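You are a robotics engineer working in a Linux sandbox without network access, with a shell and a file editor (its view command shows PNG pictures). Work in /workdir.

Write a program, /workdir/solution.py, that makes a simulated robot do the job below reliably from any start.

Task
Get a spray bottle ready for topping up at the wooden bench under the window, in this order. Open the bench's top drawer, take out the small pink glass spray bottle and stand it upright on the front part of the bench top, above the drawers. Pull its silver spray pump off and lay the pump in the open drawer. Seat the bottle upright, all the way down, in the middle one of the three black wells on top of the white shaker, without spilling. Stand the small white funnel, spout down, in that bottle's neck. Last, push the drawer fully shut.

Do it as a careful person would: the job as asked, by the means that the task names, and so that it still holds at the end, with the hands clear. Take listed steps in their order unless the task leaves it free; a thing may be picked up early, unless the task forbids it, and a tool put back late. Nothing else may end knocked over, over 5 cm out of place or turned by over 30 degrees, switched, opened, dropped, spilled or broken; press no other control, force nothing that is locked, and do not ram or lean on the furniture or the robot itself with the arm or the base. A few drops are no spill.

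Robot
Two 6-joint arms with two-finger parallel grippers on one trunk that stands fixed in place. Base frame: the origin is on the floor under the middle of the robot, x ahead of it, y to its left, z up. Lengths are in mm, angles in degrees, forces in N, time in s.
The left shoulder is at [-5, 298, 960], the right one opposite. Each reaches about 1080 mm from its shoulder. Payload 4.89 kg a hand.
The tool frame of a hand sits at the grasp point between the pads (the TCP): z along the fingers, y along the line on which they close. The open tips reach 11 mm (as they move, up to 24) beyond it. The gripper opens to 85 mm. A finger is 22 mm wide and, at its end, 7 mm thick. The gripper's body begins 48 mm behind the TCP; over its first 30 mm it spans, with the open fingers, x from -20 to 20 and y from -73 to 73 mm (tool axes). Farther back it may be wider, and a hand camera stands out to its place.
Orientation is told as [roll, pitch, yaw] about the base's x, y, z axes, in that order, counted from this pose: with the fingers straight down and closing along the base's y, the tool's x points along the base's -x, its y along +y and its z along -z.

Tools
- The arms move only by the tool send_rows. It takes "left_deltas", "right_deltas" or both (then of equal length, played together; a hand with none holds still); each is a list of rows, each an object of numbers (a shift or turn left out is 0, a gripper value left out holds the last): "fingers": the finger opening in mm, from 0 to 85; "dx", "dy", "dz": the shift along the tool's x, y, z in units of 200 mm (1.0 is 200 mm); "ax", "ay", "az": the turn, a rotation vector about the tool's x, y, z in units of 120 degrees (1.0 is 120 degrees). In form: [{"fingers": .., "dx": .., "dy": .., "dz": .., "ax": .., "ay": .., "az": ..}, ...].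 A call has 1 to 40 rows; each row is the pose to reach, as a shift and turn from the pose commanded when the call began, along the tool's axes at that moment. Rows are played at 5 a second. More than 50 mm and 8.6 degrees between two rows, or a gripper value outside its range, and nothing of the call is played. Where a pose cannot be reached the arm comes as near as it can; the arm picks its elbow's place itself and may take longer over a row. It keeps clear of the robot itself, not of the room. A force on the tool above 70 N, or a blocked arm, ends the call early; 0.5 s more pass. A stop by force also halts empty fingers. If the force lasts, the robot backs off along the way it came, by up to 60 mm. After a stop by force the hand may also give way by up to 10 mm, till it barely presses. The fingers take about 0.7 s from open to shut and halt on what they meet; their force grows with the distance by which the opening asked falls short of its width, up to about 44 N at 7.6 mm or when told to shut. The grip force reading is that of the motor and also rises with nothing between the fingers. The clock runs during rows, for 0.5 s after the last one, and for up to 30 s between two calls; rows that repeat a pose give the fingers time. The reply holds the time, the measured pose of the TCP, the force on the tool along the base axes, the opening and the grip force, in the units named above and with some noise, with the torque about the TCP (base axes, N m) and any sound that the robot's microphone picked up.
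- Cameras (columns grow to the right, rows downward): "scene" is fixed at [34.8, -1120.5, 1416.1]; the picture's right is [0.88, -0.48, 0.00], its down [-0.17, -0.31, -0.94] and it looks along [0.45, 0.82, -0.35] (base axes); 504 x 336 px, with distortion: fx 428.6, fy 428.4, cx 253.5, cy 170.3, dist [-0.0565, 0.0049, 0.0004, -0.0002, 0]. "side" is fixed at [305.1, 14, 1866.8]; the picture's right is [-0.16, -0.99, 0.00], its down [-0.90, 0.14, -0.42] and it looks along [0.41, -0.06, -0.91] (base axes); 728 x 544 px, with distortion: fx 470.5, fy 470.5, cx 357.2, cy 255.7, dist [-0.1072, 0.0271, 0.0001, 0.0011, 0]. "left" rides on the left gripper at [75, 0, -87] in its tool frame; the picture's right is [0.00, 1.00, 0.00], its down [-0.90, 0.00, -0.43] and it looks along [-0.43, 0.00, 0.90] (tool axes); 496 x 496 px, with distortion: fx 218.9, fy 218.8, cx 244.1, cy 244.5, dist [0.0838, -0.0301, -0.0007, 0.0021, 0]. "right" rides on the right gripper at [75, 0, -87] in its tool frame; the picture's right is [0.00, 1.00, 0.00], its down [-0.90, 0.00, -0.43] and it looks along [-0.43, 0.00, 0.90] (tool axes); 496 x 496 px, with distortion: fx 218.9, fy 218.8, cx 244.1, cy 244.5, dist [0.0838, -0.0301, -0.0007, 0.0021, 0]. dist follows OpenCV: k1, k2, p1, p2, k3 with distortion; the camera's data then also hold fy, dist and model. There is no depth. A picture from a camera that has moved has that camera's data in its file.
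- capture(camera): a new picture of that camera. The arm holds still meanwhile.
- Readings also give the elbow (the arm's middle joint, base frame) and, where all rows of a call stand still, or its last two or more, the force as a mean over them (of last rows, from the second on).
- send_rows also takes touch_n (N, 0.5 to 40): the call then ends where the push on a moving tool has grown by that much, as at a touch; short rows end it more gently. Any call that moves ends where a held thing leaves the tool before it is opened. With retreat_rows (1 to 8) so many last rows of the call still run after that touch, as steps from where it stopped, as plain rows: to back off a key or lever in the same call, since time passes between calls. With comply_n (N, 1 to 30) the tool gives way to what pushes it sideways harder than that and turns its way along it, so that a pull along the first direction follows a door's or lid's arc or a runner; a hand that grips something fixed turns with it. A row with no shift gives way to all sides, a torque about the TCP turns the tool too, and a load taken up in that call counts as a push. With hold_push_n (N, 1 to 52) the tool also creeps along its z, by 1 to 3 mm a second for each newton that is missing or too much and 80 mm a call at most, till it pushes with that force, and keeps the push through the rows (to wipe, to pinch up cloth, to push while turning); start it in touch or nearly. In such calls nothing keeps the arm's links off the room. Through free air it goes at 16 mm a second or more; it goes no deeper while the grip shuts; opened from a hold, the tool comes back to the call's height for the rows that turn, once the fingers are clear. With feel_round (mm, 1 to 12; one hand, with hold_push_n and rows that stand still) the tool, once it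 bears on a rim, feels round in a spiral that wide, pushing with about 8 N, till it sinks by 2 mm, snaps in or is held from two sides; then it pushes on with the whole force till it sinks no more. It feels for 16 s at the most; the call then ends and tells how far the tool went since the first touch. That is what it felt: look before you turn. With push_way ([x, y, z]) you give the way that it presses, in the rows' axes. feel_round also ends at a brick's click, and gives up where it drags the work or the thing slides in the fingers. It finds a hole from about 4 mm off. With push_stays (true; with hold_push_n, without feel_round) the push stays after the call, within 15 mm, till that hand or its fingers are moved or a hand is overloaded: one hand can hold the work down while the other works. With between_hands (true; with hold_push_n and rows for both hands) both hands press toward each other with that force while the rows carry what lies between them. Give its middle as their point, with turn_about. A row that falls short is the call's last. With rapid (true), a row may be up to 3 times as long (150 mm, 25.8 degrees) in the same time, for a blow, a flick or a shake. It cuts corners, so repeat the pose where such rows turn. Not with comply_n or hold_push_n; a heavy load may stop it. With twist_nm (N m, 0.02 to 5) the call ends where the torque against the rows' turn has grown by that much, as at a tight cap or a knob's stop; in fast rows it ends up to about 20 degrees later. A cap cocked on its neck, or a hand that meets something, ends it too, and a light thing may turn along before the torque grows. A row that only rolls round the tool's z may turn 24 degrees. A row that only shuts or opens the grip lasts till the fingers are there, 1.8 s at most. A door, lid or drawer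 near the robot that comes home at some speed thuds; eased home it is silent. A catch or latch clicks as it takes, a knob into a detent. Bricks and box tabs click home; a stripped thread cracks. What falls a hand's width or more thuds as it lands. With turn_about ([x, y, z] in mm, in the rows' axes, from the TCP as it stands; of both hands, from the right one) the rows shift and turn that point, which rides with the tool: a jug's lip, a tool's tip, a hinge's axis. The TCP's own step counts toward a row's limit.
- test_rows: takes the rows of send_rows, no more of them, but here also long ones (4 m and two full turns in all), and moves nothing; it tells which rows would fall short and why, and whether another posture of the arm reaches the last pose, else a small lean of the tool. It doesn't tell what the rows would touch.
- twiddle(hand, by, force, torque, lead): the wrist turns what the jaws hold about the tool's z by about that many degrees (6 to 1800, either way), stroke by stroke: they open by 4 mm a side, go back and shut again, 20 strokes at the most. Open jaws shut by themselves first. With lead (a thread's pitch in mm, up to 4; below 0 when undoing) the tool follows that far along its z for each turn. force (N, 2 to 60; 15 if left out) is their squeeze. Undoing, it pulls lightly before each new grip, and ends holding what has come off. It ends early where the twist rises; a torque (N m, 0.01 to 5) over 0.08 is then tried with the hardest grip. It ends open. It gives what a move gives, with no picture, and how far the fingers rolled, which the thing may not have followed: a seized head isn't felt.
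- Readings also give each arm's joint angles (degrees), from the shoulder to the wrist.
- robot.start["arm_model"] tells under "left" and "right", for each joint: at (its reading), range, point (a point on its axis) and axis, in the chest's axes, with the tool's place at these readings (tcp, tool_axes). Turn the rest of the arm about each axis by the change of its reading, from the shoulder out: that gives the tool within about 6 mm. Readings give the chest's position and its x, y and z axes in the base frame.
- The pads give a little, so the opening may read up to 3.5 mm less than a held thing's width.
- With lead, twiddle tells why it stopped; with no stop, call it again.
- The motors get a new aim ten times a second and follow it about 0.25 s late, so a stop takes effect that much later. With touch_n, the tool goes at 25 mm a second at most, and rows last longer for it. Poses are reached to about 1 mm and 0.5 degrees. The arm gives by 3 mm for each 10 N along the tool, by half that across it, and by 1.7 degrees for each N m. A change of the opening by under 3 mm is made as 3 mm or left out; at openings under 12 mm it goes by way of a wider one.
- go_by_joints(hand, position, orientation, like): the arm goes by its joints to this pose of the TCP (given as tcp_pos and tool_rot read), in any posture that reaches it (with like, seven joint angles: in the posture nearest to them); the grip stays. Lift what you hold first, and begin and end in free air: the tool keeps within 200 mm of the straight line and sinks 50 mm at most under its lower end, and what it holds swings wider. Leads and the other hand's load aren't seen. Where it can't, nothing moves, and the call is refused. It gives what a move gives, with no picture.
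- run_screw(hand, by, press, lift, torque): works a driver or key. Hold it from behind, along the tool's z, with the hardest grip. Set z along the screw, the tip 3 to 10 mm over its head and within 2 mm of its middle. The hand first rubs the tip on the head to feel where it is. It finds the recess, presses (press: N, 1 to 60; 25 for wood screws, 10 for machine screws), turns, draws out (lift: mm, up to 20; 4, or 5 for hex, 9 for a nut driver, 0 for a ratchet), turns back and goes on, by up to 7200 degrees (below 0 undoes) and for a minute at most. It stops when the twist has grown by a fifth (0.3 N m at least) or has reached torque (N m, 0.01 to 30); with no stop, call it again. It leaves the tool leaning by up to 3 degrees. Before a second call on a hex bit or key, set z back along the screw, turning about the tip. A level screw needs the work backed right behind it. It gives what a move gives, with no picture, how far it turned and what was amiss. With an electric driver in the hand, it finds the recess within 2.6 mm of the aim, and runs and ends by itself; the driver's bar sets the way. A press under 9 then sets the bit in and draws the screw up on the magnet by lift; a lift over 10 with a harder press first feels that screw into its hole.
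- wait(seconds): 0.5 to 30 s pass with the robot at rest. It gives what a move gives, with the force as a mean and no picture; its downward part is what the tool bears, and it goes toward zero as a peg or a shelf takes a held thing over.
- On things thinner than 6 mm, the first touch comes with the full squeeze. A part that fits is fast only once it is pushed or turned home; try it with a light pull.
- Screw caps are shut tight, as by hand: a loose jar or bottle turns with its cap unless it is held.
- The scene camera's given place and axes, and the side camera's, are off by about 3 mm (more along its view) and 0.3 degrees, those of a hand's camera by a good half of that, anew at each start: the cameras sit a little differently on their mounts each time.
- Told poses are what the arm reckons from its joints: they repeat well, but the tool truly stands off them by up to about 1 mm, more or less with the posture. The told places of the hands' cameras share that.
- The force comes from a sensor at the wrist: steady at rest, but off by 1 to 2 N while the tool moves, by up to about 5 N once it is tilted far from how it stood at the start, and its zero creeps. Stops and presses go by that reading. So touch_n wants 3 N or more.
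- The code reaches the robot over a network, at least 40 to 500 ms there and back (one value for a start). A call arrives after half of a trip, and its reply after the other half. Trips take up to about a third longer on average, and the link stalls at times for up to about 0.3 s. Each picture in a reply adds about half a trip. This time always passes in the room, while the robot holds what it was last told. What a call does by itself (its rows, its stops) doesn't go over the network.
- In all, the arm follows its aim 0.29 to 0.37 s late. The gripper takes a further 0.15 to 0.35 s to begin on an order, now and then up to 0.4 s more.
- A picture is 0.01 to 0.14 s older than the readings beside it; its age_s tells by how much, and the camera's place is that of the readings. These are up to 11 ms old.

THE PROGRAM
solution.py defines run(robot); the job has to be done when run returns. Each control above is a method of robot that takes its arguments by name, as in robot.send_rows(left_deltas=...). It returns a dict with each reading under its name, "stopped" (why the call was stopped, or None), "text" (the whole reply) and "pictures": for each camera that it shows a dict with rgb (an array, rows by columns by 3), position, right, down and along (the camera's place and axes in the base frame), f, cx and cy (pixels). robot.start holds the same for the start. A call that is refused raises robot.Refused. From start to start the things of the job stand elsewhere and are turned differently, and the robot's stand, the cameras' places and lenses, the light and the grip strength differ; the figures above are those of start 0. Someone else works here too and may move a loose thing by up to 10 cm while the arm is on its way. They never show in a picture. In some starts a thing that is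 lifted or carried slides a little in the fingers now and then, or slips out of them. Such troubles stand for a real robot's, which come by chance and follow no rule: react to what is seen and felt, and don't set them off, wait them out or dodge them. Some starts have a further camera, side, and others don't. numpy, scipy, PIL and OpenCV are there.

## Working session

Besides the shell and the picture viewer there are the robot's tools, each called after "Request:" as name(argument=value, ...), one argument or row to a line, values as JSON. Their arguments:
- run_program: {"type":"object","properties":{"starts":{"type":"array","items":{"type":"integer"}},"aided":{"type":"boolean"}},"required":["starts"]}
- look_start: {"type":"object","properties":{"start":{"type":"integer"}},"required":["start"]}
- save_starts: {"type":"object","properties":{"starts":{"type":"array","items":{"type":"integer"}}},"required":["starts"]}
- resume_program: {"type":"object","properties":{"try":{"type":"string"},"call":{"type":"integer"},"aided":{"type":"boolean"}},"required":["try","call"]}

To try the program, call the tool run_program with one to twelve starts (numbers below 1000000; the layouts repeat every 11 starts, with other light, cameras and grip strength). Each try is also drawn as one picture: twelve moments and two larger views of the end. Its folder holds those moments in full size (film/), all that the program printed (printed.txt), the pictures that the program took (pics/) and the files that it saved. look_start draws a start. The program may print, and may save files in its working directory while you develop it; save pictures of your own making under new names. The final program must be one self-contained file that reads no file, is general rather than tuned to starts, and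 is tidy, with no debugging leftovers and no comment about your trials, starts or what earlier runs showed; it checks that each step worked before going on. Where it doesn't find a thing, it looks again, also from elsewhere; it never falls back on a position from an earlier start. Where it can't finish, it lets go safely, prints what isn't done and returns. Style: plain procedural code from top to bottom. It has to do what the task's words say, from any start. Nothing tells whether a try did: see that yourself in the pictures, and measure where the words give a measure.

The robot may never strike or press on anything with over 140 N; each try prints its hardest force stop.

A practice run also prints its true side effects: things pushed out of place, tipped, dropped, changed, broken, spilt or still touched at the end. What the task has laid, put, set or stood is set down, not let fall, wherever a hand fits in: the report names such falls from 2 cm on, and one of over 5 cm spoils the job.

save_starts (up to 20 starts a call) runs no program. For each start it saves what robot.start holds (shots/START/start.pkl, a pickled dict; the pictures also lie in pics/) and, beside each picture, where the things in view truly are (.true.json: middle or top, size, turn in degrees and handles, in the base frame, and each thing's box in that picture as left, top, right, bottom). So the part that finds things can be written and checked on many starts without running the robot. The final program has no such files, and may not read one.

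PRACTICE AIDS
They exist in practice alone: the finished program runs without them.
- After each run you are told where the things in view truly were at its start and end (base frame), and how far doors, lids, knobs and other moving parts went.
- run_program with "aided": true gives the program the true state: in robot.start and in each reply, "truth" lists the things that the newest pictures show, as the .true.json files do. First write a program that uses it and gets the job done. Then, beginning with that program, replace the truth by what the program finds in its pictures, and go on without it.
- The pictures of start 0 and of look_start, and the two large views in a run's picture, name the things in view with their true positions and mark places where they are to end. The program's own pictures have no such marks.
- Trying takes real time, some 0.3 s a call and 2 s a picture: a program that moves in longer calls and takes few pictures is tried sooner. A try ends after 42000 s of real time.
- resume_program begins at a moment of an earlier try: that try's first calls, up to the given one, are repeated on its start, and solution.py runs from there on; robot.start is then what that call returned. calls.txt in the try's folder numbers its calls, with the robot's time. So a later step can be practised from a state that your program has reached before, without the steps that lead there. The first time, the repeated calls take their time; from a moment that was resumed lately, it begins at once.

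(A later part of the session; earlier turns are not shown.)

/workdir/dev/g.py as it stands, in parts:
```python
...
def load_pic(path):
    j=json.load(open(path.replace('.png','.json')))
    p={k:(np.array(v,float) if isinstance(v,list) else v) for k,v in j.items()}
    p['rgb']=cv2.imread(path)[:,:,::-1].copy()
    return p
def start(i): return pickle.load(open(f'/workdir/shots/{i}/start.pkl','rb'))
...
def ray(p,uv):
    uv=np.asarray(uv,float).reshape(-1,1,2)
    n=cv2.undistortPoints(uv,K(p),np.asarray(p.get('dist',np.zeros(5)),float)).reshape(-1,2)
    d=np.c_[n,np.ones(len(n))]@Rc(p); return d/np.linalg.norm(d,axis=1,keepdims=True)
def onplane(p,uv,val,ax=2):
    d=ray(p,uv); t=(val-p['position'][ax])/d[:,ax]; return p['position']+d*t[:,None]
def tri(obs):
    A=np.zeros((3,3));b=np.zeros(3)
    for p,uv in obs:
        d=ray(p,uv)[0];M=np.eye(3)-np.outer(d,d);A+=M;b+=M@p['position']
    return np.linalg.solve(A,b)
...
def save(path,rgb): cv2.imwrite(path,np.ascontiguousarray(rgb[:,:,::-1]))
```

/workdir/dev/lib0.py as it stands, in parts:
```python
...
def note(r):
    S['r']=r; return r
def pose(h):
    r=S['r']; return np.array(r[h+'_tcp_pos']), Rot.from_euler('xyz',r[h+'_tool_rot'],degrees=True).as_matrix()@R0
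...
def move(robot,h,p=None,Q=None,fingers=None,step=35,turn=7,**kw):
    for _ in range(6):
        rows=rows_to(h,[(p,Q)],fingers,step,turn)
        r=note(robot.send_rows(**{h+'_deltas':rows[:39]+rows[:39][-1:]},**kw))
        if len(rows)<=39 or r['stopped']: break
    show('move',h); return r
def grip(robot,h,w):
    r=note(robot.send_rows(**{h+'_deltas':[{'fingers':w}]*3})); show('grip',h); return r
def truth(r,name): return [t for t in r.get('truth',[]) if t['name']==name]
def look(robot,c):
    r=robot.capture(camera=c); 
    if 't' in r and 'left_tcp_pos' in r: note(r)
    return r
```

Request:
run_program(
  starts=[0],
  aided=true,
)

```text
start 0: the program ran to its end; ended at 27 s after 18 calls; force stops 0; side effects: none; picture: runs/002_start0/film.png
truly, at the start (base frame, mm): top closure drawer middle [843.0, -200.0, 756.0], slid to 0.0 (shut 0.0, open 354.0); bottling bench front top [710.0, -70.0, 900.0], turned -90.0 degrees; shaker middle well top [920.0, -110.0, 984.0], turned -90.0 degrees; funnel middle [723.0, 230.0, 926.0], turned -170.0 degrees; spray flacon middle [690.0, -320.0, 937.0], turned 180.0 degrees; spray pump middle [759.0, -373.0, 919.0], turned -90.0 degrees
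truly, at the end (base frame, mm): top closure drawer middle [663.0, -200.0, 756.0], slid to 179.8 (shut 0.0, open 354.0); spray flacon middle [667.0, -218.0, 754.0], turned 180.0 degrees; bottling bench front top [710.0, -70.0, 900.0], turned -90.0 degrees; top closure drawer inside top [647.0, -200.0, 717.0], turned -90.0 degrees; shaker middle well top [920.0, -110.0, 984.0], turned -90.0 degrees; funnel middle [723.0, 230.0, 926.0], turned -170.0 degrees; spare cap middle [563.0, -202.0, 731.0], turned 180.0 degrees; spray flacon middle [690.0, -320.0, 937.0], turned 180.0 degrees; spare cap middle [562.0, -260.0, 731.0], turned 180.0 degrees; spare cap middle [563.0, -141.0, 731.0], turned 180.0 degrees; spray pump middle [667.0, -218.0, 769.0], turned 180.0 degrees; spare cap middle [561.0, -319.0, 731.0], turned 180.0 degrees; spare cap middle [564.0, -80.0, 731.0], turned 180.0 degrees; spare cap middle [634.0, -200.0, 731.0], turned 180.0 degrees; spare cap middle [563.0, -21.0, 731.0], turned 180.0 degrees; spare cap middle [632.0, -321.0, 731.0], turned 180.0 degrees
truly, parts that move: top closure drawer slides from 0 (shut) to 354 (open) mm: 0 at the start, 0 to 179.8 on the way, 179.8 at the end; laser engraver door turns from 0 (shut) to 110 (open) degrees: 0 at the start, 0 to 0 on the way, 0 at the end; shaker speed dial turns from 0 (shut) to 180 (open) degrees: 0 at the start, 0 to 0 on the way, 0 at the end; middle closure drawer slides from 0 (shut) to 354 (open) mm: 0 at the start, 0 to 0 on the way, 0 at the end; shaker tray slides from 0 (shut) to 12 (open) mm: 0 at the start, 0 to 0 on the way, 0 at the end
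0, "foot_top_z": [717.0, 745.0]}, {"name": "spare cap", "centre": [563.0, -21.0, 731.0], "size": [25.0, 25.0, 28.0], "yaw": 180.0, "tilt": 0, "foot_top_z": [717.0, 745.0]}, {"name": "spare cap", "centre": [632.0, -321.0, 731.0], "size": [25.0, 25.0, 28.0], "yaw": 180.0, "tilt": 0, "foot_top_z": [717.0, 745.0]}]
scene [{"name": "top closure drawer", "centre": [663.0, -200.0, 756.0], "handles": [[429.0, -200.0, 798.0]], "moves": "slides", "axis": [-1.0, 0.0, 0.0], "now": 179.8, "shut_open": [0.0, 354.0]}, {"name": "spray flacon", "centre": [667.0, -218.0, 754.0], "size": [40.0, 40.0, 74.0], "yaw": 180.0, "tilt": 0, "foot_top_z": [717.0, 791.0]}, {"name": "bottling bench front", "top": [710.0, -70.0, 900.0], "size": [600.0, 120.0], "yaw": -90.0}, {"name": "top closure drawer inside", "top": [647.0, -200.0, 717.0], "size": [426.0, 291.0], "yaw": -90.0}, {"name": "shaker middle well", "top": [920.0, -110.0, 984.0], "size": [44.0, 48.0], "yaw": -90.0}, {"name": "funnel", "centre": [723.0, 230.0, 926.0], "size": [57.0, 48.0, 52.0], "yaw": -170.0, "tilt": 0, "foot_top_z": [900.0, 953.0]}, {"name": "spare cap", "centre": [563.0, -202.0, 731.0], "size": [25.0, 25.0, 28.0], "yaw": 180.0, "tilt": 0, "foot_top_z": [717.0, 745.0]}, {"name": "spray flacon", "centre": [690.0, -320.0, 937.0], "size": [40.0, 40.0, 74.0], "yaw": 180.0, "tilt": 0, "foot_top_z": [900.0, 974.0]}, {"name": "spare cap", "centre": [562.0, -260.0, 731.0], "size": [25.0, 25.0, 28.0], "yaw": 180.0, "tilt": 0, "foot_top_z": [717.0, 745.0]}, {"name": "spare cap", "centre": [563.0, -141.0, 731.0], "size": [25.0, 25.0, 28.0], "yaw": 180.0, "tilt": 0, "foot_top_z": [717.0, 745.0]}, {"name": "spray pump", "centre": [667.0, -218.0, 769.0], "size": [24.0, 24.0, 82.0], "yaw": 180.0, "tilt": 0, "foot_top_z": [728.0, 810.0]},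 {"name": "spare cap", "centre": [561.0, -319.0, 731.0], "size": [25.0, 25.0, 28.0], "yaw": 180.0, "tilt": 0, "foot_top_z": [717.0, 745.0]}, {"name": "spare cap", "centre": [564.0, -80.0, 731.0], "size": [25.0, 25.0, 28.0], "yaw": 180.0, "tilt": 0, "foot_top_z": [717.0, 745.0]}, {"name": "spare cap", "centre": [634.0, -200.0, 731.0], "size": [25.0, 25.0, 28.0], "yaw": 180.0, "tilt": 0, "foot_top_z": [717.0, 745.0]}, {"name": "spare cap", "centre": [563.0, -21.0, 731.0], "size": [25.0, 25.0, 28.0], "yaw": 180.0, "tilt": 0, "foot_top_z": [717.0, 745.0]}, {"name": "spare cap", "centre": [632.0, -321.0, 731.0], "size": [25.0, 25.0, 28.0], "yaw": 180.0, "tilt": 0, "foot_top_z": [717.0, 745.0]}]
```

```bash
cd /workdir/runs/002_start0; ls . pics film; cut -c1-400 printed.txt | head -90; cat calls.txt | cut -c1-200
```

```text
.:
calls.txt
film
film.png
pics
printed.txt
solution.py

film:
00_0s.png
01_6s.png
02_6s.png
03_9s.png
04_9s.png
05_15s.png
06_15s.png
07_23s.png
08_23s.png
09_27s.png
10_27s.png
11_27s.png

pics:
000_left.json
000_left.png
000_right.json
000_right.png
000_scene.json
000_scene.png
000_side.json
000_side.png
005_left.json
005_left.png
007_left.json
007_left.png
008_scene.json
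008_scene.png
019_right.json
019_right.png
020_side.json
020_side.png
021_scene.json
021_scene.png
move right t 2.3 [400.4, -499.2, 1249.7] [0.0, -0.1, 0.0] F [-0.3, 0.6, 0.4] w 85.2 0.0 q [-35.7, -20.2, 0.0, 90.4, 70.3, 90.0, -35.7] stop None
t: 2.3
left_tcp_pos: [375.3, 98.3, 1232.5]
left_tool_rot: [0.1, 0.0, 0.0]
left_wrist_force: [0.0, -0.2, 0.2]
left_torque: [0.03, -0.01, -0.01]
left_gripper_width: 85.2
left_gripper_force: 0.1
left_joint angles: [28.3, -6.8, 0.0, 83.1, 76.2, 90.0, 28.3]
left_elbow: [13.0, 438.0, 1382.0]
right_tcp_pos: [400.4, -499.2, 1249.7]
right_tool_rot: [0.0, -0.1, 0.0]
right_wrist_force: [-0.3, 0.6, 0.4]
right_torque: [-0.08, -0.05, 0.0]
right_gripper_width: 85.2
right_gripper_force: 0.0
right_joint angles: [-35.7, -20.2, 0.0, 90.4, 70.3, 90.0, -35.7]
right_elbow: [-55.1, -329.0, 1359.0]
right joints allow a turn about the tool's z of: [210.0, -140.0]
chest position: [-0.1, 0.1, 960.1]
chest axes: [[1.0, -0.0001, 0.0], [0.0001, 1.0, 0.0], [0.0, 0.0, 1.0]]
['stopped', 'text', 't', 'left_tcp_pos', 'left_tool_rot', 'left_wrist_force', 'left_torque', 'left_gripper_width', 'left_gripper_force', 'left_joint angles', 'left_elbow', 'right_tcp_pos', 'right_tool_rot', 'right_wrist_force', 'right_torque', 'right_gripper_width', 'right_gripper_force', 'right_joint angles', 'right_elbow', "right joints allow a turn about the tool's z of", 'chest position', 'che
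left hand would fall short: row 19, 20, 21, 22 (row 19: the arm would meet the other arm; short by 21.0 mm and 0.0 degrees; no clear posture reaches the last pose from here; it does with the tool turned by [-12.0, 21.0, -17.0] degrees about the base axes)
move left t 6.3 [543.4, -199.8, 844.4] [55.1, 0.0, -89.8] F [-1.3, 0.6, -0.5] w 30.4 0.2 q [54.0, 52.8, 0.0, 86.8, 179.5, 131.6, -51.6] stop None
move left t 8.3 [602.7, -199.9, 802.5] [55.0, 0.0, -90.2] F [-1.4, 0.6, 0.0] w 30.4 0.1 q [50.0, 60.1, 0.0, 79.5, 182.2, 128.8, -55.8] stop None
grip left t 10.6 [602.8, -200.0, 802.9] [55.1, -0.2, -90.0] F [1.0, -0.1, 0.4] w 9.6 44.3 q [50.0, 60.1, 0.0, 79.5, 182.2, 128.8, -55.5] stop None
move left t 12.8 [508.4, -199.9, 802.9] [55.2, -0.3, -90.0] F [4.8, 3.4, 2.0] w 9.6 43.5 q [56.5, 55.7, 0.0, 89.3, 183.6, 133.0, -49.2] stop None
t: 12.8
left_tcp_pos: [508.4, -199.9, 802.9]
left_tool_rot: [55.2, -0.3, -90.0]
left_wrist_force: [4.8, 3.4, 2.0]
left_torque: [-0.23, -0.07, 0.1]
left_gripper_width: 9.6
left_gripper_force: 43.5
left_joint angles: [56.5, 55.7, 0.0, 89.3, 183.6, 133.0, -49.2]
left_elbow: [248.1, 124.1, 1199.9]
right_tcp_pos: [400.4, -499.1, 1249.7]
right_tool_rot: [-0.1, -0.1, 0.0]
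right_wrist_force: [-0.2, -0.1, 0.1]
right_torque: [0.03, -0.06, 0.01]
right_gripper_width: 85.2
right_gripper_force: 0.0
right_joint angles: [-35.7, -20.2, 0.0, 90.4, 70.4, 90.0, -35.7]
right_elbow: [-55.1, -329.0, 1359.0]
left joints allow a turn about the tool's z of: [120.0, -220.0]
chest position: [0.0, 0.2, 960.1]
chest axes: [[1.0, 0.0, -0.0001], [0.0, 1.0, -0.0001], [0.0001, 0.0001, 1.0]]
move left t 14.9 [423.0, -200.0, 802.9] [55.2, -0.3, -89.9] F [12.5, -0.4, -1.0] w 9.6 43.7 q [63.1, 52.3, 0.0, 95.8, 181.3, 137.0, -41.4] stop None
t: 14.9
left_tcp_pos: [423.0, -200.0, 802.9]
left_tool_rot: [55.2, -0.3, -89.9]
left_wrist_force: [12.5, -0.4, -1.0]
left_torque: [-0.02, -0.07, 0.49]
left_gripper_width: 9.6
left_gripper_force: 43.7
left_joint angles: [63.1, 52.3, 0.0, 95.8, 181.3, 137.0, -41.4]
left_elbow: [206.1, 117.0, 1220.2]
left hand out of reach, approached as far as the arm can: row 7 (row 7: the arm would meet the robot's body; short by 11.0 mm and 0.0 degrees)
right_tcp_pos: [400.5, -499.2, 1249.6]
right_tool_rot: [-0.1, -0.1, 0.0]
right_wrist_force: [-0.3, -0.2, -0.1]
right_torque: [0.05, -0.05, 0.0]
right_gripper_width: 85.2
right_gripper_force: 0.2
right_joint angles: [-35.7, -20.2, 0.0, 90.4, 70.4, 90.0, -35.7]
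right_elbow: [-55.1, -329.0, 1359.0]
left joints allow a turn about the tool's z of: [130.0, -210.0]
chest position: [0.1, 0.1, 960.1]
chest axes: [[1.0, 0.0, -0.0003], [0.0, 1.0, 0.0], [0.0003, 0.0, 1.0]]
move left t 15.8 [422.9, -200.0, 803.0] [55.2, -0.2, -89.9] F [11.5, 0.4, 0.0] w 9.6 44.0 q [63.1, 52.3, 0.0, 95.8, 181.2, 137.0, -41.4] stop None
t: 15.8
left_tcp_pos: [422.9, -200.0, 803.0]
left_tool_rot: [55.2, -0.2, -89.9]
left_wrist_force: [11.5, 0.4, 0.0]
left_torque: [-0.16, -0.12, -0.07]
left_gripper_width: 9.6
left_gripper_force: 44.0
left_joint angles: [63.1, 52.3, 0.0, 95.8, 181.2, 137.0, -41.4]
left_elbow: [206.1, 117.0, 1220.2]
left hand out of reach, approached as far as the arm can: row 1 (row 1: the arm would meet the robot's body; short by 14.0 mm and 0.0 degrees)
right_tcp_pos: [400.6, -499.3, 1249.6]
right_tool_rot: [-0.1, -0.1, 0.0]
right_wrist_force: [-0.1, -0.1, 0.1]
right_torque: [0.02, -0.04, 0.0]
right_gripper_width: 85.2
right_gripper_force: 0.1
right_joint angles: [-35.7, -20.2, 0.0, 90.4, 70.4, 90.0, -35.7]
right_elbow: [-55.1, -329.0, 1359.0]
left joints allow a turn about the tool's z of: [130.0, -210.0]
chest position: [0.1, 0.1, 960.1]
1 2.3 s send_rows
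2 2.4 s test_rows
3 6.3 s send_rows
4 6.4 s capture
5 8.3 s send_rows
6 8.4 s capture
7 8.6 s capture
8 10.6 s send_rows
9 12.8 s send_rows
10 14.9 s send_rows
11 15.8 s send_rows
12 18.4 s send_rows
13 19.3 s send_rows
14 23.2 s send_rows
15 26.5 s send_rows
16 26.6 s capture
17 26.7 s capture
18 26.9 s capture
```

View /workdir/runs/002_start0/film.png

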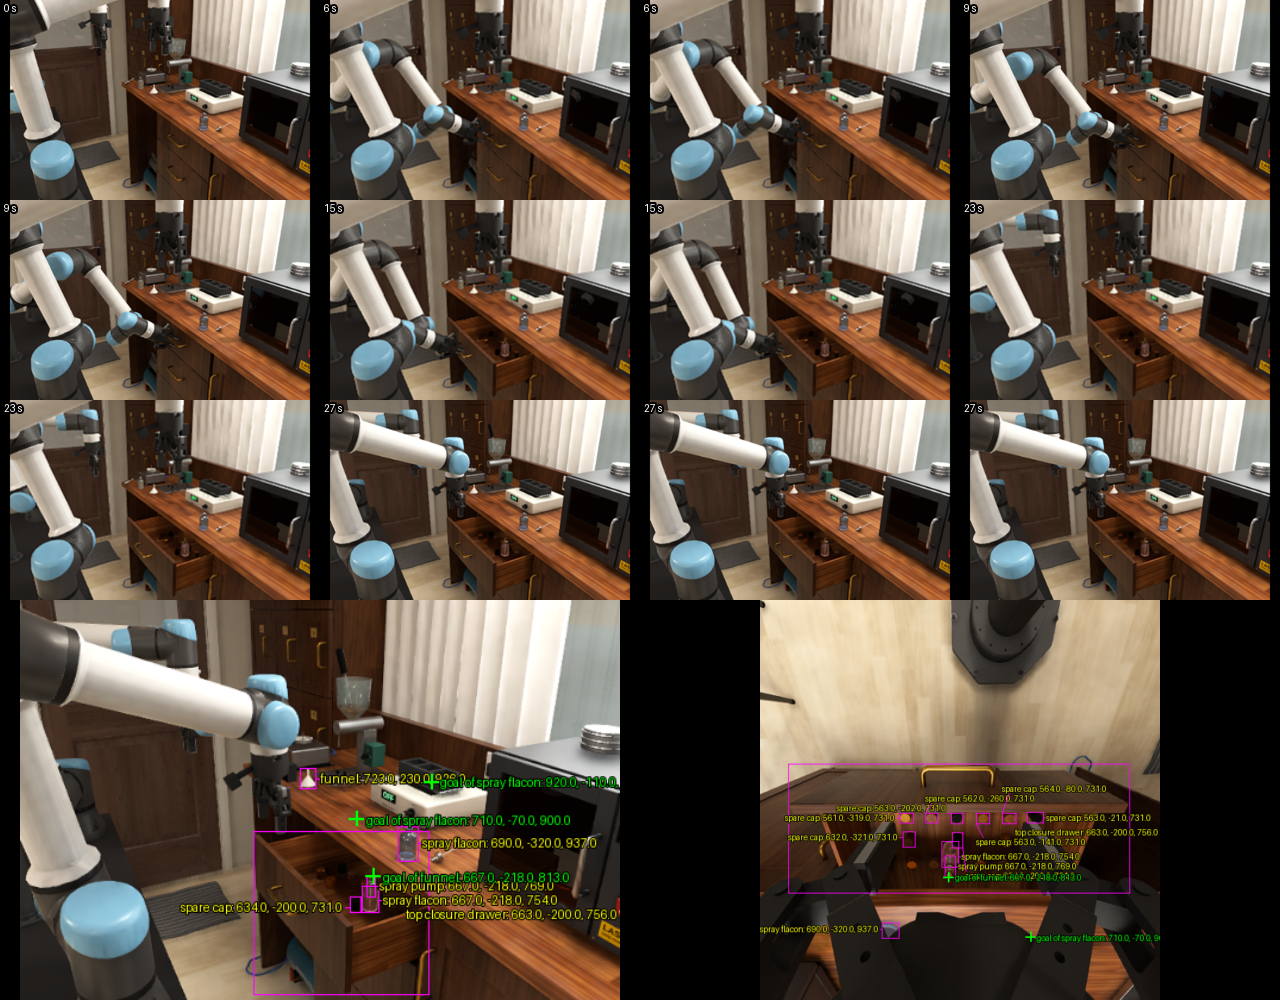

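```bash
cd /workdir/dev; python3 - <<'E'
from g import *
d='../runs/002_start0/pics/'
a=[load_pic(d+n)['rgb'] for n in ['005_left.png','007_left.png']]
b=load_pic(d+'019_right.png')['rgb']
b=cv2.resize(b[180:380,20:470],None,fx=2.2,fy=2.2,interpolation=cv2.INTER_CUBIC)
m=np.zeros((496+b.shape[0],992,3),np.uint8); m[:496]=np.hstack(a); m[496:,:b.shape[1]]=b
save('m.png',m)
E
```

```text
(no output)
```

View /workdir/dev/m.png

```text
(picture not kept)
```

```bash
cd /workdir/dev; cat > kin.py <<'E'
import numpy as np, pickle
from scipy.spatial.transform import Rotation as Rot
from scipy.optimize import least_squares
AM=pickle.load(open('/workdir/shots/0/start.pkl','rb'))['arm_model']
IDX=[0,1,3,4,5,6]
def unit(v): v=np.asarray(v,float); return v/np.linalg.norm(v)
def frame(z,x):
    z=unit(z); x=np.asarray(x,float); x=unit(x-z*(x@z)); return np.column_stack([x,np.cross(z,x),z])
def aim(az,pitch,roll=0):
    a,p=np.radians([az,pitch]); z=[np.cos(a)*np.cos(p),np.sin(a)*np.cos(p),-np.sin(p)]
    x=[np.cos(a)*np.sin(p),np.sin(a)*np.sin(p),np.cos(p)]
    return frame(z,x)@Rot.from_euler('z',roll,degrees=True).as_matrix()
def rod(a,t):
    K=np.array([[0,-a[2],a[1]],[a[2],0,-a[0]],[-a[1],a[0],0]]); return np.eye(3)+np.sin(t)*K+(1-np.cos(t))*K@K
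def fk(h,q,pts=False):
    m=AM[h]; R=np.eye(3); t=np.zeros(3); out=[]; ax=[]
    for k,i in enumerate(IDX):
        p=np.array(m['point'][i])+[0,0,960]; a=unit(m['axis'][i])
        out.append(R@p+t); ax.append(R@a)
        Ri=rod(a,np.radians(q[k]-m['at'][i])); t=t+R@(p-Ri@p); R=R@Ri
    P=R@(np.array(m['tcp'])+[0,0,960])+t; Q=R@np.array(m['tool_axes']).T
    return (P,Q,out,ax) if pts else (P,Q)
def ik(h,P,Q,q0,it=60):
    q=np.array(q0,float)
    for _ in range(it):
        p,R,o,a=fk(h,q,True)
        e=np.r_[P-p,200*Rot.from_matrix(Q@R.T).as_rotvec()]
        if np.linalg.norm(e)<0.05: return q
        J=np.array([np.r_[np.cross(a[k],p-o[k]),200*a[k]] for k in range(6)]).T
        d=np.degrees(np.linalg.solve(J.T@J+25*np.eye(6),J.T@e)); q+=d*min(1,20/np.abs(d).max())
    return None
def rng(h): return np.array([AM[h]['range'][i] for i in IDX])
def allik(h,P,Q):
    sols=[]; r=rng(h)
    for q4 in (-20,80,180):
      for q5 in (-90,90):
        for q6 in (-90,90):
            q=ik(h,np.array(P,float),Q,[30,30,80,q4,q5,q6])
            if q is None: continue
            q=(q-r.mean(1)+180)%360-180+r.mean(1)
            if not any(np.abs(q-s).max()<2 for s in sols) and q[2]>0 and abs(q[0])<120: sols.append(q)
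    return [(s,bool(((s>=r[:,0])&(s<=r[:,1])).all())) for s in sols]
def desc(h,q):
    P,Q,o,a=fk(h,q,True); w3=P-Q[:,2]*242
    return f"q {np.round(q).astype(int).tolist()} elbow {o[2].round().astype(int).tolist()} w1 {o[3].round().astype(int).tolist()} w2 {o[4].round().astype(int).tolist()} w3 {w3.round().astype(int).tolist()}"
def show(h,P,Q,tag=''):
    print(tag,h,P)
    for s,ok in allik(h,P,Q): print('    ','ok ' if ok else 'OUT',desc(h,s))
E
python3 - <<'E'
from kin import *
show('left',[423,-200,803],aim(0,35,90),'met body')
for h in ['left','right']:
  for x in (600,400,260):
    show(h,[x,-200,803],aim(0,60,90))
show('left',[260,-250,803],aim(0,60,90))
show('left',[260,-250,803],aim(0,50,90))
E
```

```text
met body left [423, -200, 803]
     ok  q [63, 59, 59, -29, -137, -42] elbow [219, 92, 1179] w1 [376, -217, 996] w2 [263, -275, 996] w3 [225, -200, 942]
     ok  q [63, 52, 96, 181, 137, 138] elbow [206, 117, 1220] w1 [300, -68, 888] w2 [187, -125, 888] w3 [225, -200, 942]
 left [600, -200, 803]
     ok  q [46, 52, 76, 150, 111, 132] elbow [290, 174, 1219] w1 [505, -45, 975] w2 [414, -134, 975] w3 [479, -200, 1013]
 left [400, -200, 803]
     ok  q [59, 60, 49, -54, -115, -35] elbow [245, 101, 1170] w1 [437, -216, 1041] w2 [329, -282, 1041] w3 [279, -200, 1013]
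     ok  q [59, 42, 96, 155, 115, 145] elbow [202, 172, 1275] w1 [338, -52, 984] w2 [229, -118, 984] w3 [279, -200, 1013]
 left [260, -200, 803]
     ok  q [70, 56, 59, -54, -118, -22] elbow [172, 85, 1197] w1 [292, -250, 1032] w2 [172, -292, 1032] w3 [139, -200, 1013]
     ok  q [70, 38, 102, 151, 118, 158] elbow [141, 171, 1295] w1 [226, -65, 994] w2 [106, -108, 994] w3 [139, -200, 1013]
 right [600, -200, 803]
     ok  q [11, 34, 95, -21, -96, 100] elbow [293, -367, 1312] w1 [589, -308, 1062] w2 [564, -183, 1062] w3 [479, -200, 1013]
     ok  q [11, 31, 127, 187, 96, -80] elbow [271, -371, 1326] w1 [418, -342, 963] w2 [394, -217, 963] w3 [479, -200, 1013]
 right [400, -200, 803]
     ok  q [20, 17, 125, -10, -100, 107] elbow [174, -372, 1367] w1 [404, -290, 1061] w2 [362, -171, 1060] w3 [279, -200, 1013]
     ok  q [20, 22, 153, 203, 100, -73] elbow [205, -361, 1355] w1 [239, -349, 965] w2 [196, -229, 965] w3 [279, -200, 1013]
 right [260, -200, 803]
     ok  q [35, 8, 138, -9, -107, 121] elbow [107, -378, 1380] w1 [286, -252, 1055] w2 [213, -148, 1055] w3 [139, -200, 1013]
     OUT q [35, 20, 167, 212, 107, -59] elbow [174, -331, 1360] w1 [138, -356, 970] w2 [65, -252, 970] w3 [139, -200, 1013]
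 left [260, -250, 803]
     ok  q [72, 65, 42, -63, -118, -21] elbow [173, 53, 1142] w1 [290, -304, 1030] w2 [170, -344, 1030] w3 [139, -250, 1013]
     ok  q [72, 42, 93, 145, 118, 159] elbow [143, 145, 1273] w1 [229, -117, 995] w2 [108, -157, 995] w3 [139, -250, 1013]
 left [260, -250, 803]
     ok  q [75, 65, 44, -58, -128, -20] elbow [155, 46, 1139] w1 [253, -311, 1010] w2 [130, -344, 1010] w3 [104, -250, 988]
     ok  q [75, 45, 93, 151, 128, 160] elbow [133, 128, 1260] w1 [201, -122, 967] w2 [79, -156, 967] w3 [104, -250, 988]
```

```bash
cd /workdir/dev; python3 - <<'E'
from g import *
d='../runs/002_start0/pics/'
a,b=[load_pic(d+n) for n in ['005_left.png','007_left.png']]
print('bar root',tri([(a,[269,158]),(b,[783-496,165])]).round(1))
# edges along y: intersect the rays in xz
def edge(ua,ub):
    da=ray(a,ua)[0][[0,2]];db=ray(b,ub)[0][[0,2]]
    t=np.linalg.solve(np.c_[da,-db],b['position'][[0,2]]-a['position'][[0,2]]); return (a['position'][[0,2]]+da*t[0]).round(1)
print('front top',edge([372,100],[955-496,50]))
print('front bottom',edge([180,100],[648-496,100]))
print('bench top edge',edge([447,100],[980-496,290]))
for x in (640,643,646,650): print(x,onplane(a,[[372,100],[180,100],[269,158]],x,0).round().tolist())
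print(onplane(a,[[447,100],[383,100]],630,0).round().tolist())
r=load_pic(d+'019_right.png')
f=lambda u,v:[20+u/2.2,180+(v-496)/2.2]
for z in (860,865,870): print(z,onplane(r,[f(40,657),f(960,657),f(45,680),f(120,685),f(878,685)],z).round().tolist())
s=start(1);print('mast',onplane(s['pictures']['side'],[[76,198]],797).round())
E
cd ..; cat dev/lib0.py > solution.py; cat >> solution.py <<'E'
def aim(az,pitch,roll=0):
    a,p=np.radians([az,pitch]); z=[np.cos(a)*np.cos(p),np.sin(a)*np.cos(p),-np.sin(p)]
    x=[np.cos(a)*np.sin(p),np.sin(a)*np.sin(p),np.cos(p)]
    return frame(z,x)@Rot.from_euler('z',roll,degrees=True).as_matrix()
def run(robot):
    note(robot.start)
    d=truth(robot.start,'top closure drawer')[0]; H=np.array(d['handles'][0])
    def hq(p,yaw):
        a=np.radians(p); z=np.array([np.cos(a),0,-np.sin(a)]); c,s=np.cos(np.radians(yaw)),np.sin(np.radians(yaw))
        return frame(z*c-s*np.array([0,1,0]),[0,1,0])
    move(robot,'right',[400,-560,1250])
    Q=hq(50,20); z=Q[:,2]; H=H+[0,15,0]
    move(robot,'left',H-z*80,Q,fingers=26)
    move(robot,'left',H-z*8,Q,step=15)
    look(robot,'left')
    grip(robot,'left',0)
    r=move(robot,'left',pose('left')[0]-[350,0,0],None,step=10,comply_n=10); print([l for l in r['text'].split('\n') if 'reach' in l or 'sound' in l])
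    grip(robot,'left',26)
    move(robot,'left',pose('left')[0]-z*60)
    move(robot,'left',[400,100,1100],aim(0,90,180))
    move(robot,'right',[470,H[1],1000],aim(0,90,0))
    for c in ['right','side']:
        r=look(robot,c)
    ts=[t for t in r['truth']]
    d=truth(r,'top closure drawer')[0]; print('NOW',d['now'])
    for t in ts:
        if 'centre' in t and t['centre'][2]<850: print('REL',t['name'],(np.array(t['centre'])-d['handles'][0]).round().tolist(),t.get('tilt'),t.get('yaw'))
E
cd dev; python3 -c "
from kin import *
print(aim(0,90,0).round(2)); print(aim(0,90,180).round(2))"
```

```text
bar root [ 631.6 -136.8  806.8]
front top [699.6 856.4]
front bottom [635.4 709.4]
bench top edge [693.7 901.6]
640 [[640.0, -106.0, 867.0], [640.0, -94.0, 704.0], [640.0, -138.0, 802.0]]
643 [[643.0, -106.0, 866.0], [643.0, -93.0, 701.0], [643.0, -139.0, 800.0]]
646 [[646.0, -105.0, 865.0], [646.0, -93.0, 697.0], [646.0, -139.0, 798.0]]
650 [[650.0, -105.0, 865.0], [650.0, -92.0, 693.0], [650.0, -139.0, 796.0]]
[[630.0, -110.0, 900.0], [630.0, -108.0, 873.0]]
860 [[464.0, -431.0, 860.0], [462.0, 35.0, 860.0], [477.0, -434.0, 860.0], [481.0, -397.0, 860.0], [479.0, 2.0, 860.0]]
865 [[461.0, -426.0, 865.0], [460.0, 30.0, 865.0], [474.0, -429.0, 865.0], [478.0, -393.0, 865.0], [476.0, -3.0, 865.0]]
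870 [[459.0, -421.0, 870.0], [457.0, 25.0, 870.0], [472.0, -423.0, 870.0], [474.0, -389.0, 870.0], [473.0, -7.0, 870.0]]
mast [[-92.  -5. 797.]]
[[ 1.  0.  0.]
 [ 0. -1.  0.]
 [ 0.  0. -1.]]
[[-1. -0.  0.]
 [-0.  1.  0.]
 [-0. -0. -1.]]
```

```bash
cd /workdir; sed -i "s/\[470,H\[1\],1000\],aim(0,90,0)/[470,H[1]-15,1000],aim(0,90,180)/" solution.py; grep -n "470" solution.py
```

```text
62:    move(robot,'right',[470,H[1]-15,1000],aim(0,90,180))
```

Request:
run_program(
  starts=[7,1,5],
  aided=true,
)

```text
start 7: the program ran to its end; ended at 30 s after 12 calls; force stops 0; side effects: none; picture: runs/003_start7/film.png
truly, at the start (base frame, mm): top closure drawer middle [793.0, -250.0, 756.0], slid to 0.0 (shut 0.0, open 354.0); bottling bench front top [660.0, -120.0, 900.0], turned -90.0 degrees; shaker middle well top [870.0, -160.0, 984.0], turned -90.0 degrees; funnel middle [622.0, 142.0, 926.0], turned 54.0 degrees; spray flacon middle [640.0, -370.0, 937.0], turned -180.0 degrees
truly, at the end (base frame, mm): top closure drawer middle [463.0, -250.0, 756.0], slid to 330.2 (shut 0.0, open 354.0); spray flacon middle [415.0, -268.0, 754.0], turned -180.0 degrees; bottling bench front top [660.0, -120.0, 900.0], turned -90.0 degrees; top closure drawer inside top [446.0, -250.0, 717.0], turned -90.0 degrees; shaker middle well top [870.0, -160.0, 984.0], turned -90.0 degrees; funnel middle [622.0, 142.0, 926.0], turned 54.0 degrees; spray pump middle [415.0, -268.0, 769.0], turned -180.0 degrees; spray flacon middle [640.0, -370.0, 937.0], turned -180.0 degrees; spare cap middle [452.0, -249.0, 731.0], turned 180.0 degrees; spare cap middle [451.0, -190.0, 731.0], turned 180.0 degrees; spare cap middle [453.0, -312.0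, 731.0], turned 180.0 degrees; spare cap middle [382.0, -250.0, 731.0], turned 180.0 degrees; shaker speed dial middle [750.0, -235.0, 938.0], turned to 0.0 degrees (shut 0.0, open 180.0); spray pump middle [709.0, -422.0, 919.0], turned -90.0 degrees; spare cap middle [452.0, -369.0, 731.0], turned -180.0 degrees; spare cap middle [450.0, -130.0, 731.0], turned -180.0 degrees
truly, parts that move: top closure drawer slides from 0 (shut) to 354 (open) mm: 0 at the start, 0 to 330.2 on the way, 330.2 at the end; laser engraver door turns from 0 (shut) to 110 (open) degrees: 0 at the start, 0 to 0 on the way, 0 at the end; laser engraver start button slides from 0 (shut) to 3 (open) mm: -0 at the start, -0 to -0 on the way, -0 at the end; shaker speed dial turns from 0 (shut) to 180 (open) degrees: 0 at the start, 0 to 0 on the way, 0 at the end; shaker tray slides from 0 (shut) to 12 (open) mm: 0 at the start, 0 to 0 on the way, 0 at the end; middle closure drawer slides from 0 (shut) to 354 (open) mm: 0 at the start, 0 to 0 on the way, 0 at the end
move right t 2.2 [400.0, -559.8, 1249.4] [0.1, -0.1, -0.1] F [-0.6, 0.5, 0.5] w 85.1 0.0 q [-43.8, -17.6, 0.0, 88.8, 71.2, 89.9, -43.7] stop None
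move left t 6.2 [511.2, -207.2, 855.3] [41.7, -15.3, -102.9] F [-1.3, 1.5, -0.2] w 25.9 0.0 q [48.4, 43.3, 0.0, 98.2, 183.8, 103.1, -53.7] stop None
move left t 8.2 [553.8, -232.8, 804.0] [41.7, -15.3, -103.3] F [-1.7, 1.4, 0.1] w 25.9 0.0 q [47.0, 52.6, 0.0, 89.2, 184.4, 101.8, -55.1] stop None
grip left t 10.4 [554.4, -232.8, 804.6] [42.1, -15.3, -103.2] F [0.7, 2.1, 2.0] w 9.6 25.7 q [47.0, 52.7, 0.0, 89.1, 184.8, 102.2, -55.0] stop None
move left t 18.1 [224.1, -232.6, 804.8] [42.2, -15.3, -103.0] F [10.6, -8.1, 0.5] w 9.6 25.5 q [74.8, 43.3, 0.0, 109.3, 187.1, 120.0, -31.8] stop None
["left hand out of reach, approached as far as the arm can: row 34 (row 34: the arm would meet the robot's body; short by 6.0 mm and 0.0 degrees)"]
grip left t 20.3 [224.1, -232.6, 804.9] [42.2, -15.3, -103.0] F [-1.0, 1.2, 0.0] w 26.3 0.1 q [74.8, 43.3, 0.0, 109.3, 187.1, 120.0, -31.8] stop None
move left t 21.7 [183.7, -209.9, 848.9] [41.9, -15.0, -103.4] F [-1.3, 0.9, -0.3] w 26.3 0.1 q [78.2, 35.4, 0.0, 113.8, 181.8, 121.5, -28.8] stop None
move left t 25.7 [400.4, 99.9, 1099.4] [-0.1, 0.2, -0.3] F [-0.1, -0.6, 0.0] w 26.3 0.1 q [26.5, -5.6, 0.0, 101.7, 95.9, 89.8, 26.2] stop None
move right t 29.1 [469.3, -250.0, 1000.7] [0.0, 0.0, -0.1] F [-0.2, 0.3, -0.1] w 85.1 0.1 q [4.9, -5.9, 0.0, 116.9, 111.0, 90.0, 5.0] stop None
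NOW 330.2
REL top closure drawer [234.0, 0.0, -42.0] None None
REL spray flacon [186.0, -18.0, -44.0] 0 -180.0
REL spray pump [186.0, -18.0, -29.0] 0 -180.0
REL spare cap [223.0, 1.0, -67.0] 0 180.0
REL spare cap [222.0, 60.0, -67.0] 0 180.0
REL spare cap [224.0, -62.0, -67.0] 0 180.0
REL spare cap [153.0, 0.0, -67.0] 0 180.0
REL spare cap [223.0, -119.0, -67.0] 0 -180.0
REL spare cap [221.0, 120.0, -67.0] 0 -180.0

start 1: the program ran to its end; ended at 33 s after 12 calls; force stops 0; side effects: none; picture: runs/003_start1/film.png
truly, at the start (base frame, mm): top closure drawer middle [893.0, -250.0, 756.0], slid to 0.0 (shut 0.0, open 354.0); bottling bench front top [760.0, -120.0, 900.0], turned -90.0 degrees; shaker middle well top [970.0, -160.0, 984.0], turned -90.0 degrees; funnel middle [775.0, 22.0, 926.0], turned 28.0 degrees; spray flacon middle [740.0, -370.0, 937.0], turned -180.0 degrees; spray pump middle [809.0, -422.0, 919.0], turned -90.0 degrees; laser engraver door middle [819.0, -641.0, 1039.0], turned to 0.0 degrees (shut 0.0, open 110.0)
truly, at the end (base frame, mm): top closure drawer middle [547.0, -250.0, 756.0], slid to 346.4 (shut 0.0, open 354.0); spray flacon middle [544.0, -268.0, 754.0], turned -180.0 degrees; bottling bench front top [760.0, -120.0, 900.0], turned -90.0 degrees; top closure drawer inside top [530.0, -250.0, 717.0], turned -90.0 degrees; shaker middle well top [970.0, -160.0, 984.0], turned -90.0 degrees; funnel middle [775.0, 22.0, 926.0], turned 28.0 degrees; spray pump middle [544.0, -268.0, 769.0], turned -180.0 degrees; spare cap middle [439.0, -252.0, 731.0], turned 180.0 degrees; spare cap middle [510.0, -250.0, 731.0], turned 180.0 degrees; spare cap middle [439.0, -191.0, 731.0],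 turned -180.0 degrees; spare cap middle [438.0, -310.0, 731.0], turned 180.0 degrees; spare cap middle [580.0, -249.0, 731.0], turned 180.0 degrees; spare cap middle [438.0, -369.0, 731.0], turned 180.0 degrees; spare cap middle [441.0, -130.0, 731.0], turned -180.0 degrees; spare cap middle [579.0, -190.0, 731.0], turned 180.0 degrees; spare cap middle [508.0, -371.0, 731.0], turned -180.0 degrees
truly, parts that move: top closure drawer slides from 0 (shut) to 354 (open) mm: 0 at the start, 0 to 346.4 on the way, 346.4 at the end; laser engraver door turns from 0 (shut) to 110 (open) degrees: 0 at the start, 0 to 0 on the way, 0 at the end; shaker speed dial turns from 0 (shut) to 180 (open) degrees: 0 at the start, 0 to 0 on the way, 0 at the end; shaker tray slides from 0 (shut) to 12 (open) mm: 0 at the start, 0 to 0 on the way, 0 at the end; middle closure drawer slides from 0 (shut) to 354 (open) mm: 0 at the start, 0 to 0 on the way, 0 at the end
move right t 2.1 [400.0, -560.3, 1250.0] [0.0, -0.1, 0.1] F [-0.1, 0.5, 0.5] w 85.2 0.0 q [-43.8, -17.6, 0.0, 88.7, 71.1, 89.9, -43.9] stop None
move left t 6.7 [609.6, -207.5, 855.2] [41.9, -15.1, -102.9] F [1.8, -0.1, -3.3] w 26.0 0.2 q [42.2, 48.5, 0.0, 87.2, 179.0, 99.0, -58.5] stop None
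move left t 8.9 [654.3, -232.1, 803.7] [41.9, -15.1, -103.4] F [1.9, -0.4, -2.1] w 26.0 0.1 q [41.1, 58.0, 0.0, 76.7, 178.2, 97.9, -59.7] stop None
grip left t 11.5 [655.6, -232.3, 804.4] [41.5, -15.5, -102.9] F [5.5, -0.4, -2.8] w 9.6 22.1 q [41.0, 58.0, 0.0, 76.4, 177.7, 97.8, -59.1] stop None
move left t 19.8 [309.2, -232.3, 803.9] [41.7, -15.8, -103.2] F [6.8, -2.4, -2.8] w 9.6 21.7 q [66.2, 44.6, 0.0, 107.4, 190.1, 114.2, -39.3] stop None
[]
grip left t 22.2 [309.3, -232.3, 804.0] [41.7, -15.8, -103.1] F [2.4, -0.3, -2.6] w 26.4 0.1 q [66.2, 44.6, 0.0, 107.4, 190.1, 114.2, -39.3] stop None
move left t 23.8 [271.6, -211.1, 847.2] [41.8, -15.4, -103.6] F [1.6, -1.2, -2.3] w 26.4 0.0 q [69.0, 37.0, 0.0, 112.6, 186.6, 115.9, -37.5] stop None
move left t 28.0 [399.8, 99.2, 1100.2] [-0.1, 0.2, 0.1] F [-0.1, -0.5, -0.9] w 26.4 0.0 q [26.6, -5.6, 0.0, 101.5, 95.7, 89.8, 26.7] stop None
move right t 31.6 [469.5, -249.9, 999.9] [0.0, 0.0, 0.1] F [-0.4, 0.1, 0.6] w 85.2 0.0 q [4.9, -5.9, 0.0, 116.9, 111.0, 90.0, 4.8] stop None
NOW 346.4
REL top closure drawer [234.0, 0.0, -42.0] None None
REL spray flacon [231.0, -18.0, -44.0] 0 -180.0
REL spray pump [231.0, -18.0, -29.0] 0 -180.0
REL spare cap [126.0, -2.0, -67.0] 0 180.0
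REL spare cap [197.0, 0.0, -67.0] 0 180.0
REL spare cap [126.0, 59.0, -67.0] 0 -180.0
REL spare cap [125.0, -60.0, -67.0] 0 180.0
REL spare cap [267.0, 1.0, -67.0] 0 180.0
REL spare cap [125.0, -119.0, -67.0] 0 180.0
REL spare cap [128.0, 120.0, -67.0] 0 -180.0
REL spare cap [266.0, 60.0, -67.0] 0 180.0
REL spare cap [195.0, -121.0, -67.0] 0 -180.0

start 5: the program ran to its end; ended at 32 s after 12 calls; force stops 0; side effects: none; picture: runs/003_start5/film.png
truly, at the start (base frame, mm): top closure drawer middle [843.0, -150.0, 756.0], slid to 0.0 (shut 0.0, open 354.0); bottling bench front top [710.0, -20.0, 900.0], turned -90.0 degrees; shaker middle well top [920.0, -60.0, 984.0], turned -90.0 degrees; funnel middle [721.0, 247.0, 926.0], turned 7.0 degrees
truly, at the end (base frame, mm): top closure drawer middle [500.0, -150.0, 756.0], slid to 343.6 (shut 0.0, open 354.0); spray flacon middle [461.0, -168.0, 754.0], turned 180.0 degrees; bottling bench front top [710.0, -20.0, 900.0], turned -90.0 degrees; top closure drawer inside top [483.0, -150.0, 717.0], turned -90.0 degrees; shaker middle well top [920.0, -60.0, 984.0], turned -90.0 degrees; funnel middle [721.0, 247.0, 926.0], turned 7.0 degrees; spray pump middle [461.0, -168.0, 769.0], turned 180.0 degrees; spray flacon middle [690.0, -270.0, 937.0], turned -180.0 degrees; spare cap middle [498.0, -149.0, 731.0], turned 180.0 degrees; spare cap middle [428.0, -150.0, 731.0], turned -180.0 degrees; spare cap middle [497.0, -90.0, 731.0], turned 180.0 degrees; spare cap middle [498.0, -212.0, 731.0], turned 180.0 degrees; spare cap middle [357.0, -152.0, 731.0], turned -180.0 degrees; spare cap middle [497.0, -269.0, 731.0], turned 180.0 degrees; spare cap middle [496.0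, -30.0, 731.0], turned 180.0 degrees; spare cap middle [357.0, -91.0, 731.0], turned 180.0 degrees
truly, parts that move: top closure drawer slides from 0 (shut) to 354 (open) mm: 0 at the start, 0 to 343.6 on the way, 343.6 at the end; laser engraver door turns from 0 (shut) to 110 (open) degrees: 0 at the start, 0 to 0 on the way, 0 at the end; shaker speed dial turns from 0 (shut) to 180 (open) degrees: 0 at the start, 0 to 0 on the way, 0 at the end; shaker tray slides from 0 (shut) to 12 (open) mm: 0 at the start, 0 to 0 on the way, 0 at the end; middle closure drawer slides from 0 (shut) to 354 (open) mm: 0 at the start, 0 to 0 on the way, 0 at the end
move right t 2.8 [399.8, -560.0, 1249.9] [0.0, 0.0, 0.0] F [0.2, -0.1, -0.7] w 85.1 0.1 q [-43.8, -17.6, 0.0, 88.8, 71.1, 90.0, -43.8] stop None
move left t 6.9 [560.8, -107.5, 855.4] [41.9, -15.3, -103.2] F [0.7, 1.8, -0.2] w 26.4 0.1 q [37.8, 39.1, 0.0, 108.2, 191.2, 95.7, -61.8] stop None
move left t 8.9 [603.7, -132.3, 803.9] [41.7, -15.3, -103.0] F [0.7, 0.9, -0.2] w 26.4 0.1 q [37.2, 48.7, 0.0, 99.1, 191.4, 95.3, -62.1] stop None
grip left t 11.3 [604.8, -132.3, 804.9] [41.9, -15.4, -102.9] F [3.3, 1.2, 2.2] w 9.6 30.1 q [37.2, 48.6, 0.0, 99.1, 191.6, 95.4, -62.0] stop None
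move left t 19.4 [260.8, -132.4, 804.9] [42.0, -15.3, -102.7] F [8.6, 0.6, 0.4] w 9.6 30.0 q [67.1, 38.3, 0.0, 125.2, 200.9, 115.4, -38.5] stop None
[]
grip left t 21.5 [260.8, -132.4, 804.9] [41.9, -15.3, -102.7] F [1.4, 1.2, -0.4] w 26.4 0.1 q [67.1, 38.3, 0.0, 125.2, 200.9, 115.4, -38.5] stop None
move left t 23.0 [222.8, -111.3, 847.9] [41.7, -14.9, -103.1] F [1.7, 0.7, -0.8] w 26.4 0.0 q [70.5, 29.4, 0.0, 129.7, 194.9, 117.2, -35.8] stop None
move left t 27.1 [400.5, 100.6, 1099.9] [-0.4, 0.0, -0.1] F [0.2, 0.0, -0.3] w 26.4 0.0 q [26.3, -5.9, 0.0, 101.9, 96.2, 89.7, 26.2] stop None
move right t 30.9 [469.8, -150.2, 999.3] [0.0, 0.0, 0.0] F [0.0, -0.1, -0.3] w 85.1 0.1 q [17.5, 1.0, 0.0, 110.4, 111.4, 90.0, 17.5] stop None
NOW 343.6
REL top closure drawer [235.0, 0.0, -42.0] None None
REL spray flacon [196.0, -18.0, -44.0] 0 180.0
REL spray pump [196.0, -18.0, -29.0] 0 180.0
REL spare cap [233.0, 1.0, -67.0] 0 180.0
REL spare cap [163.0, 0.0, -67.0] 0 -180.0
REL spare cap [232.0, 60.0, -67.0] 0 180.0
REL spare cap [233.0, -62.0, -67.0] 0 180.0
REL spare cap [92.0, -2.0, -67.0] 0 -180.0
REL spare cap [232.0, -119.0, -67.0] 0 180.0
REL spare cap [231.0, 120.0, -67.0] 0 180.0
REL spare cap [92.0, 59.0, -67.0] 0 180.0
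```

```bash
cd /workdir/dev; ls ../runs/003_start7/pics; python3 - <<'E'
from g import *
rows=[]
for s in (7,1,5):
    d=f'../runs/003_start{s}/pics/'
    r=load_pic(sorted(glob.glob(d+'*_right.png'))[-1])['rgb']; l=load_pic(sorted(glob.glob(d+'*_left.png'))[-1])['rgb']
    rows.append(np.vstack([r,l]))
save('m.png',np.hstack(rows))
d=f'../runs/003_start1/pics/'
save('m2.png',load_pic(sorted(glob.glob(d+'*_side.png'))[-1])['rgb'])
E
```

```text
000_left.json
000_left.png
000_right.json
000_right.png
000_scene.json
000_scene.png
000_side.json
000_side.png
005_left.json
005_left.png
014_right.json
014_right.png
015_side.json
015_side.png
```

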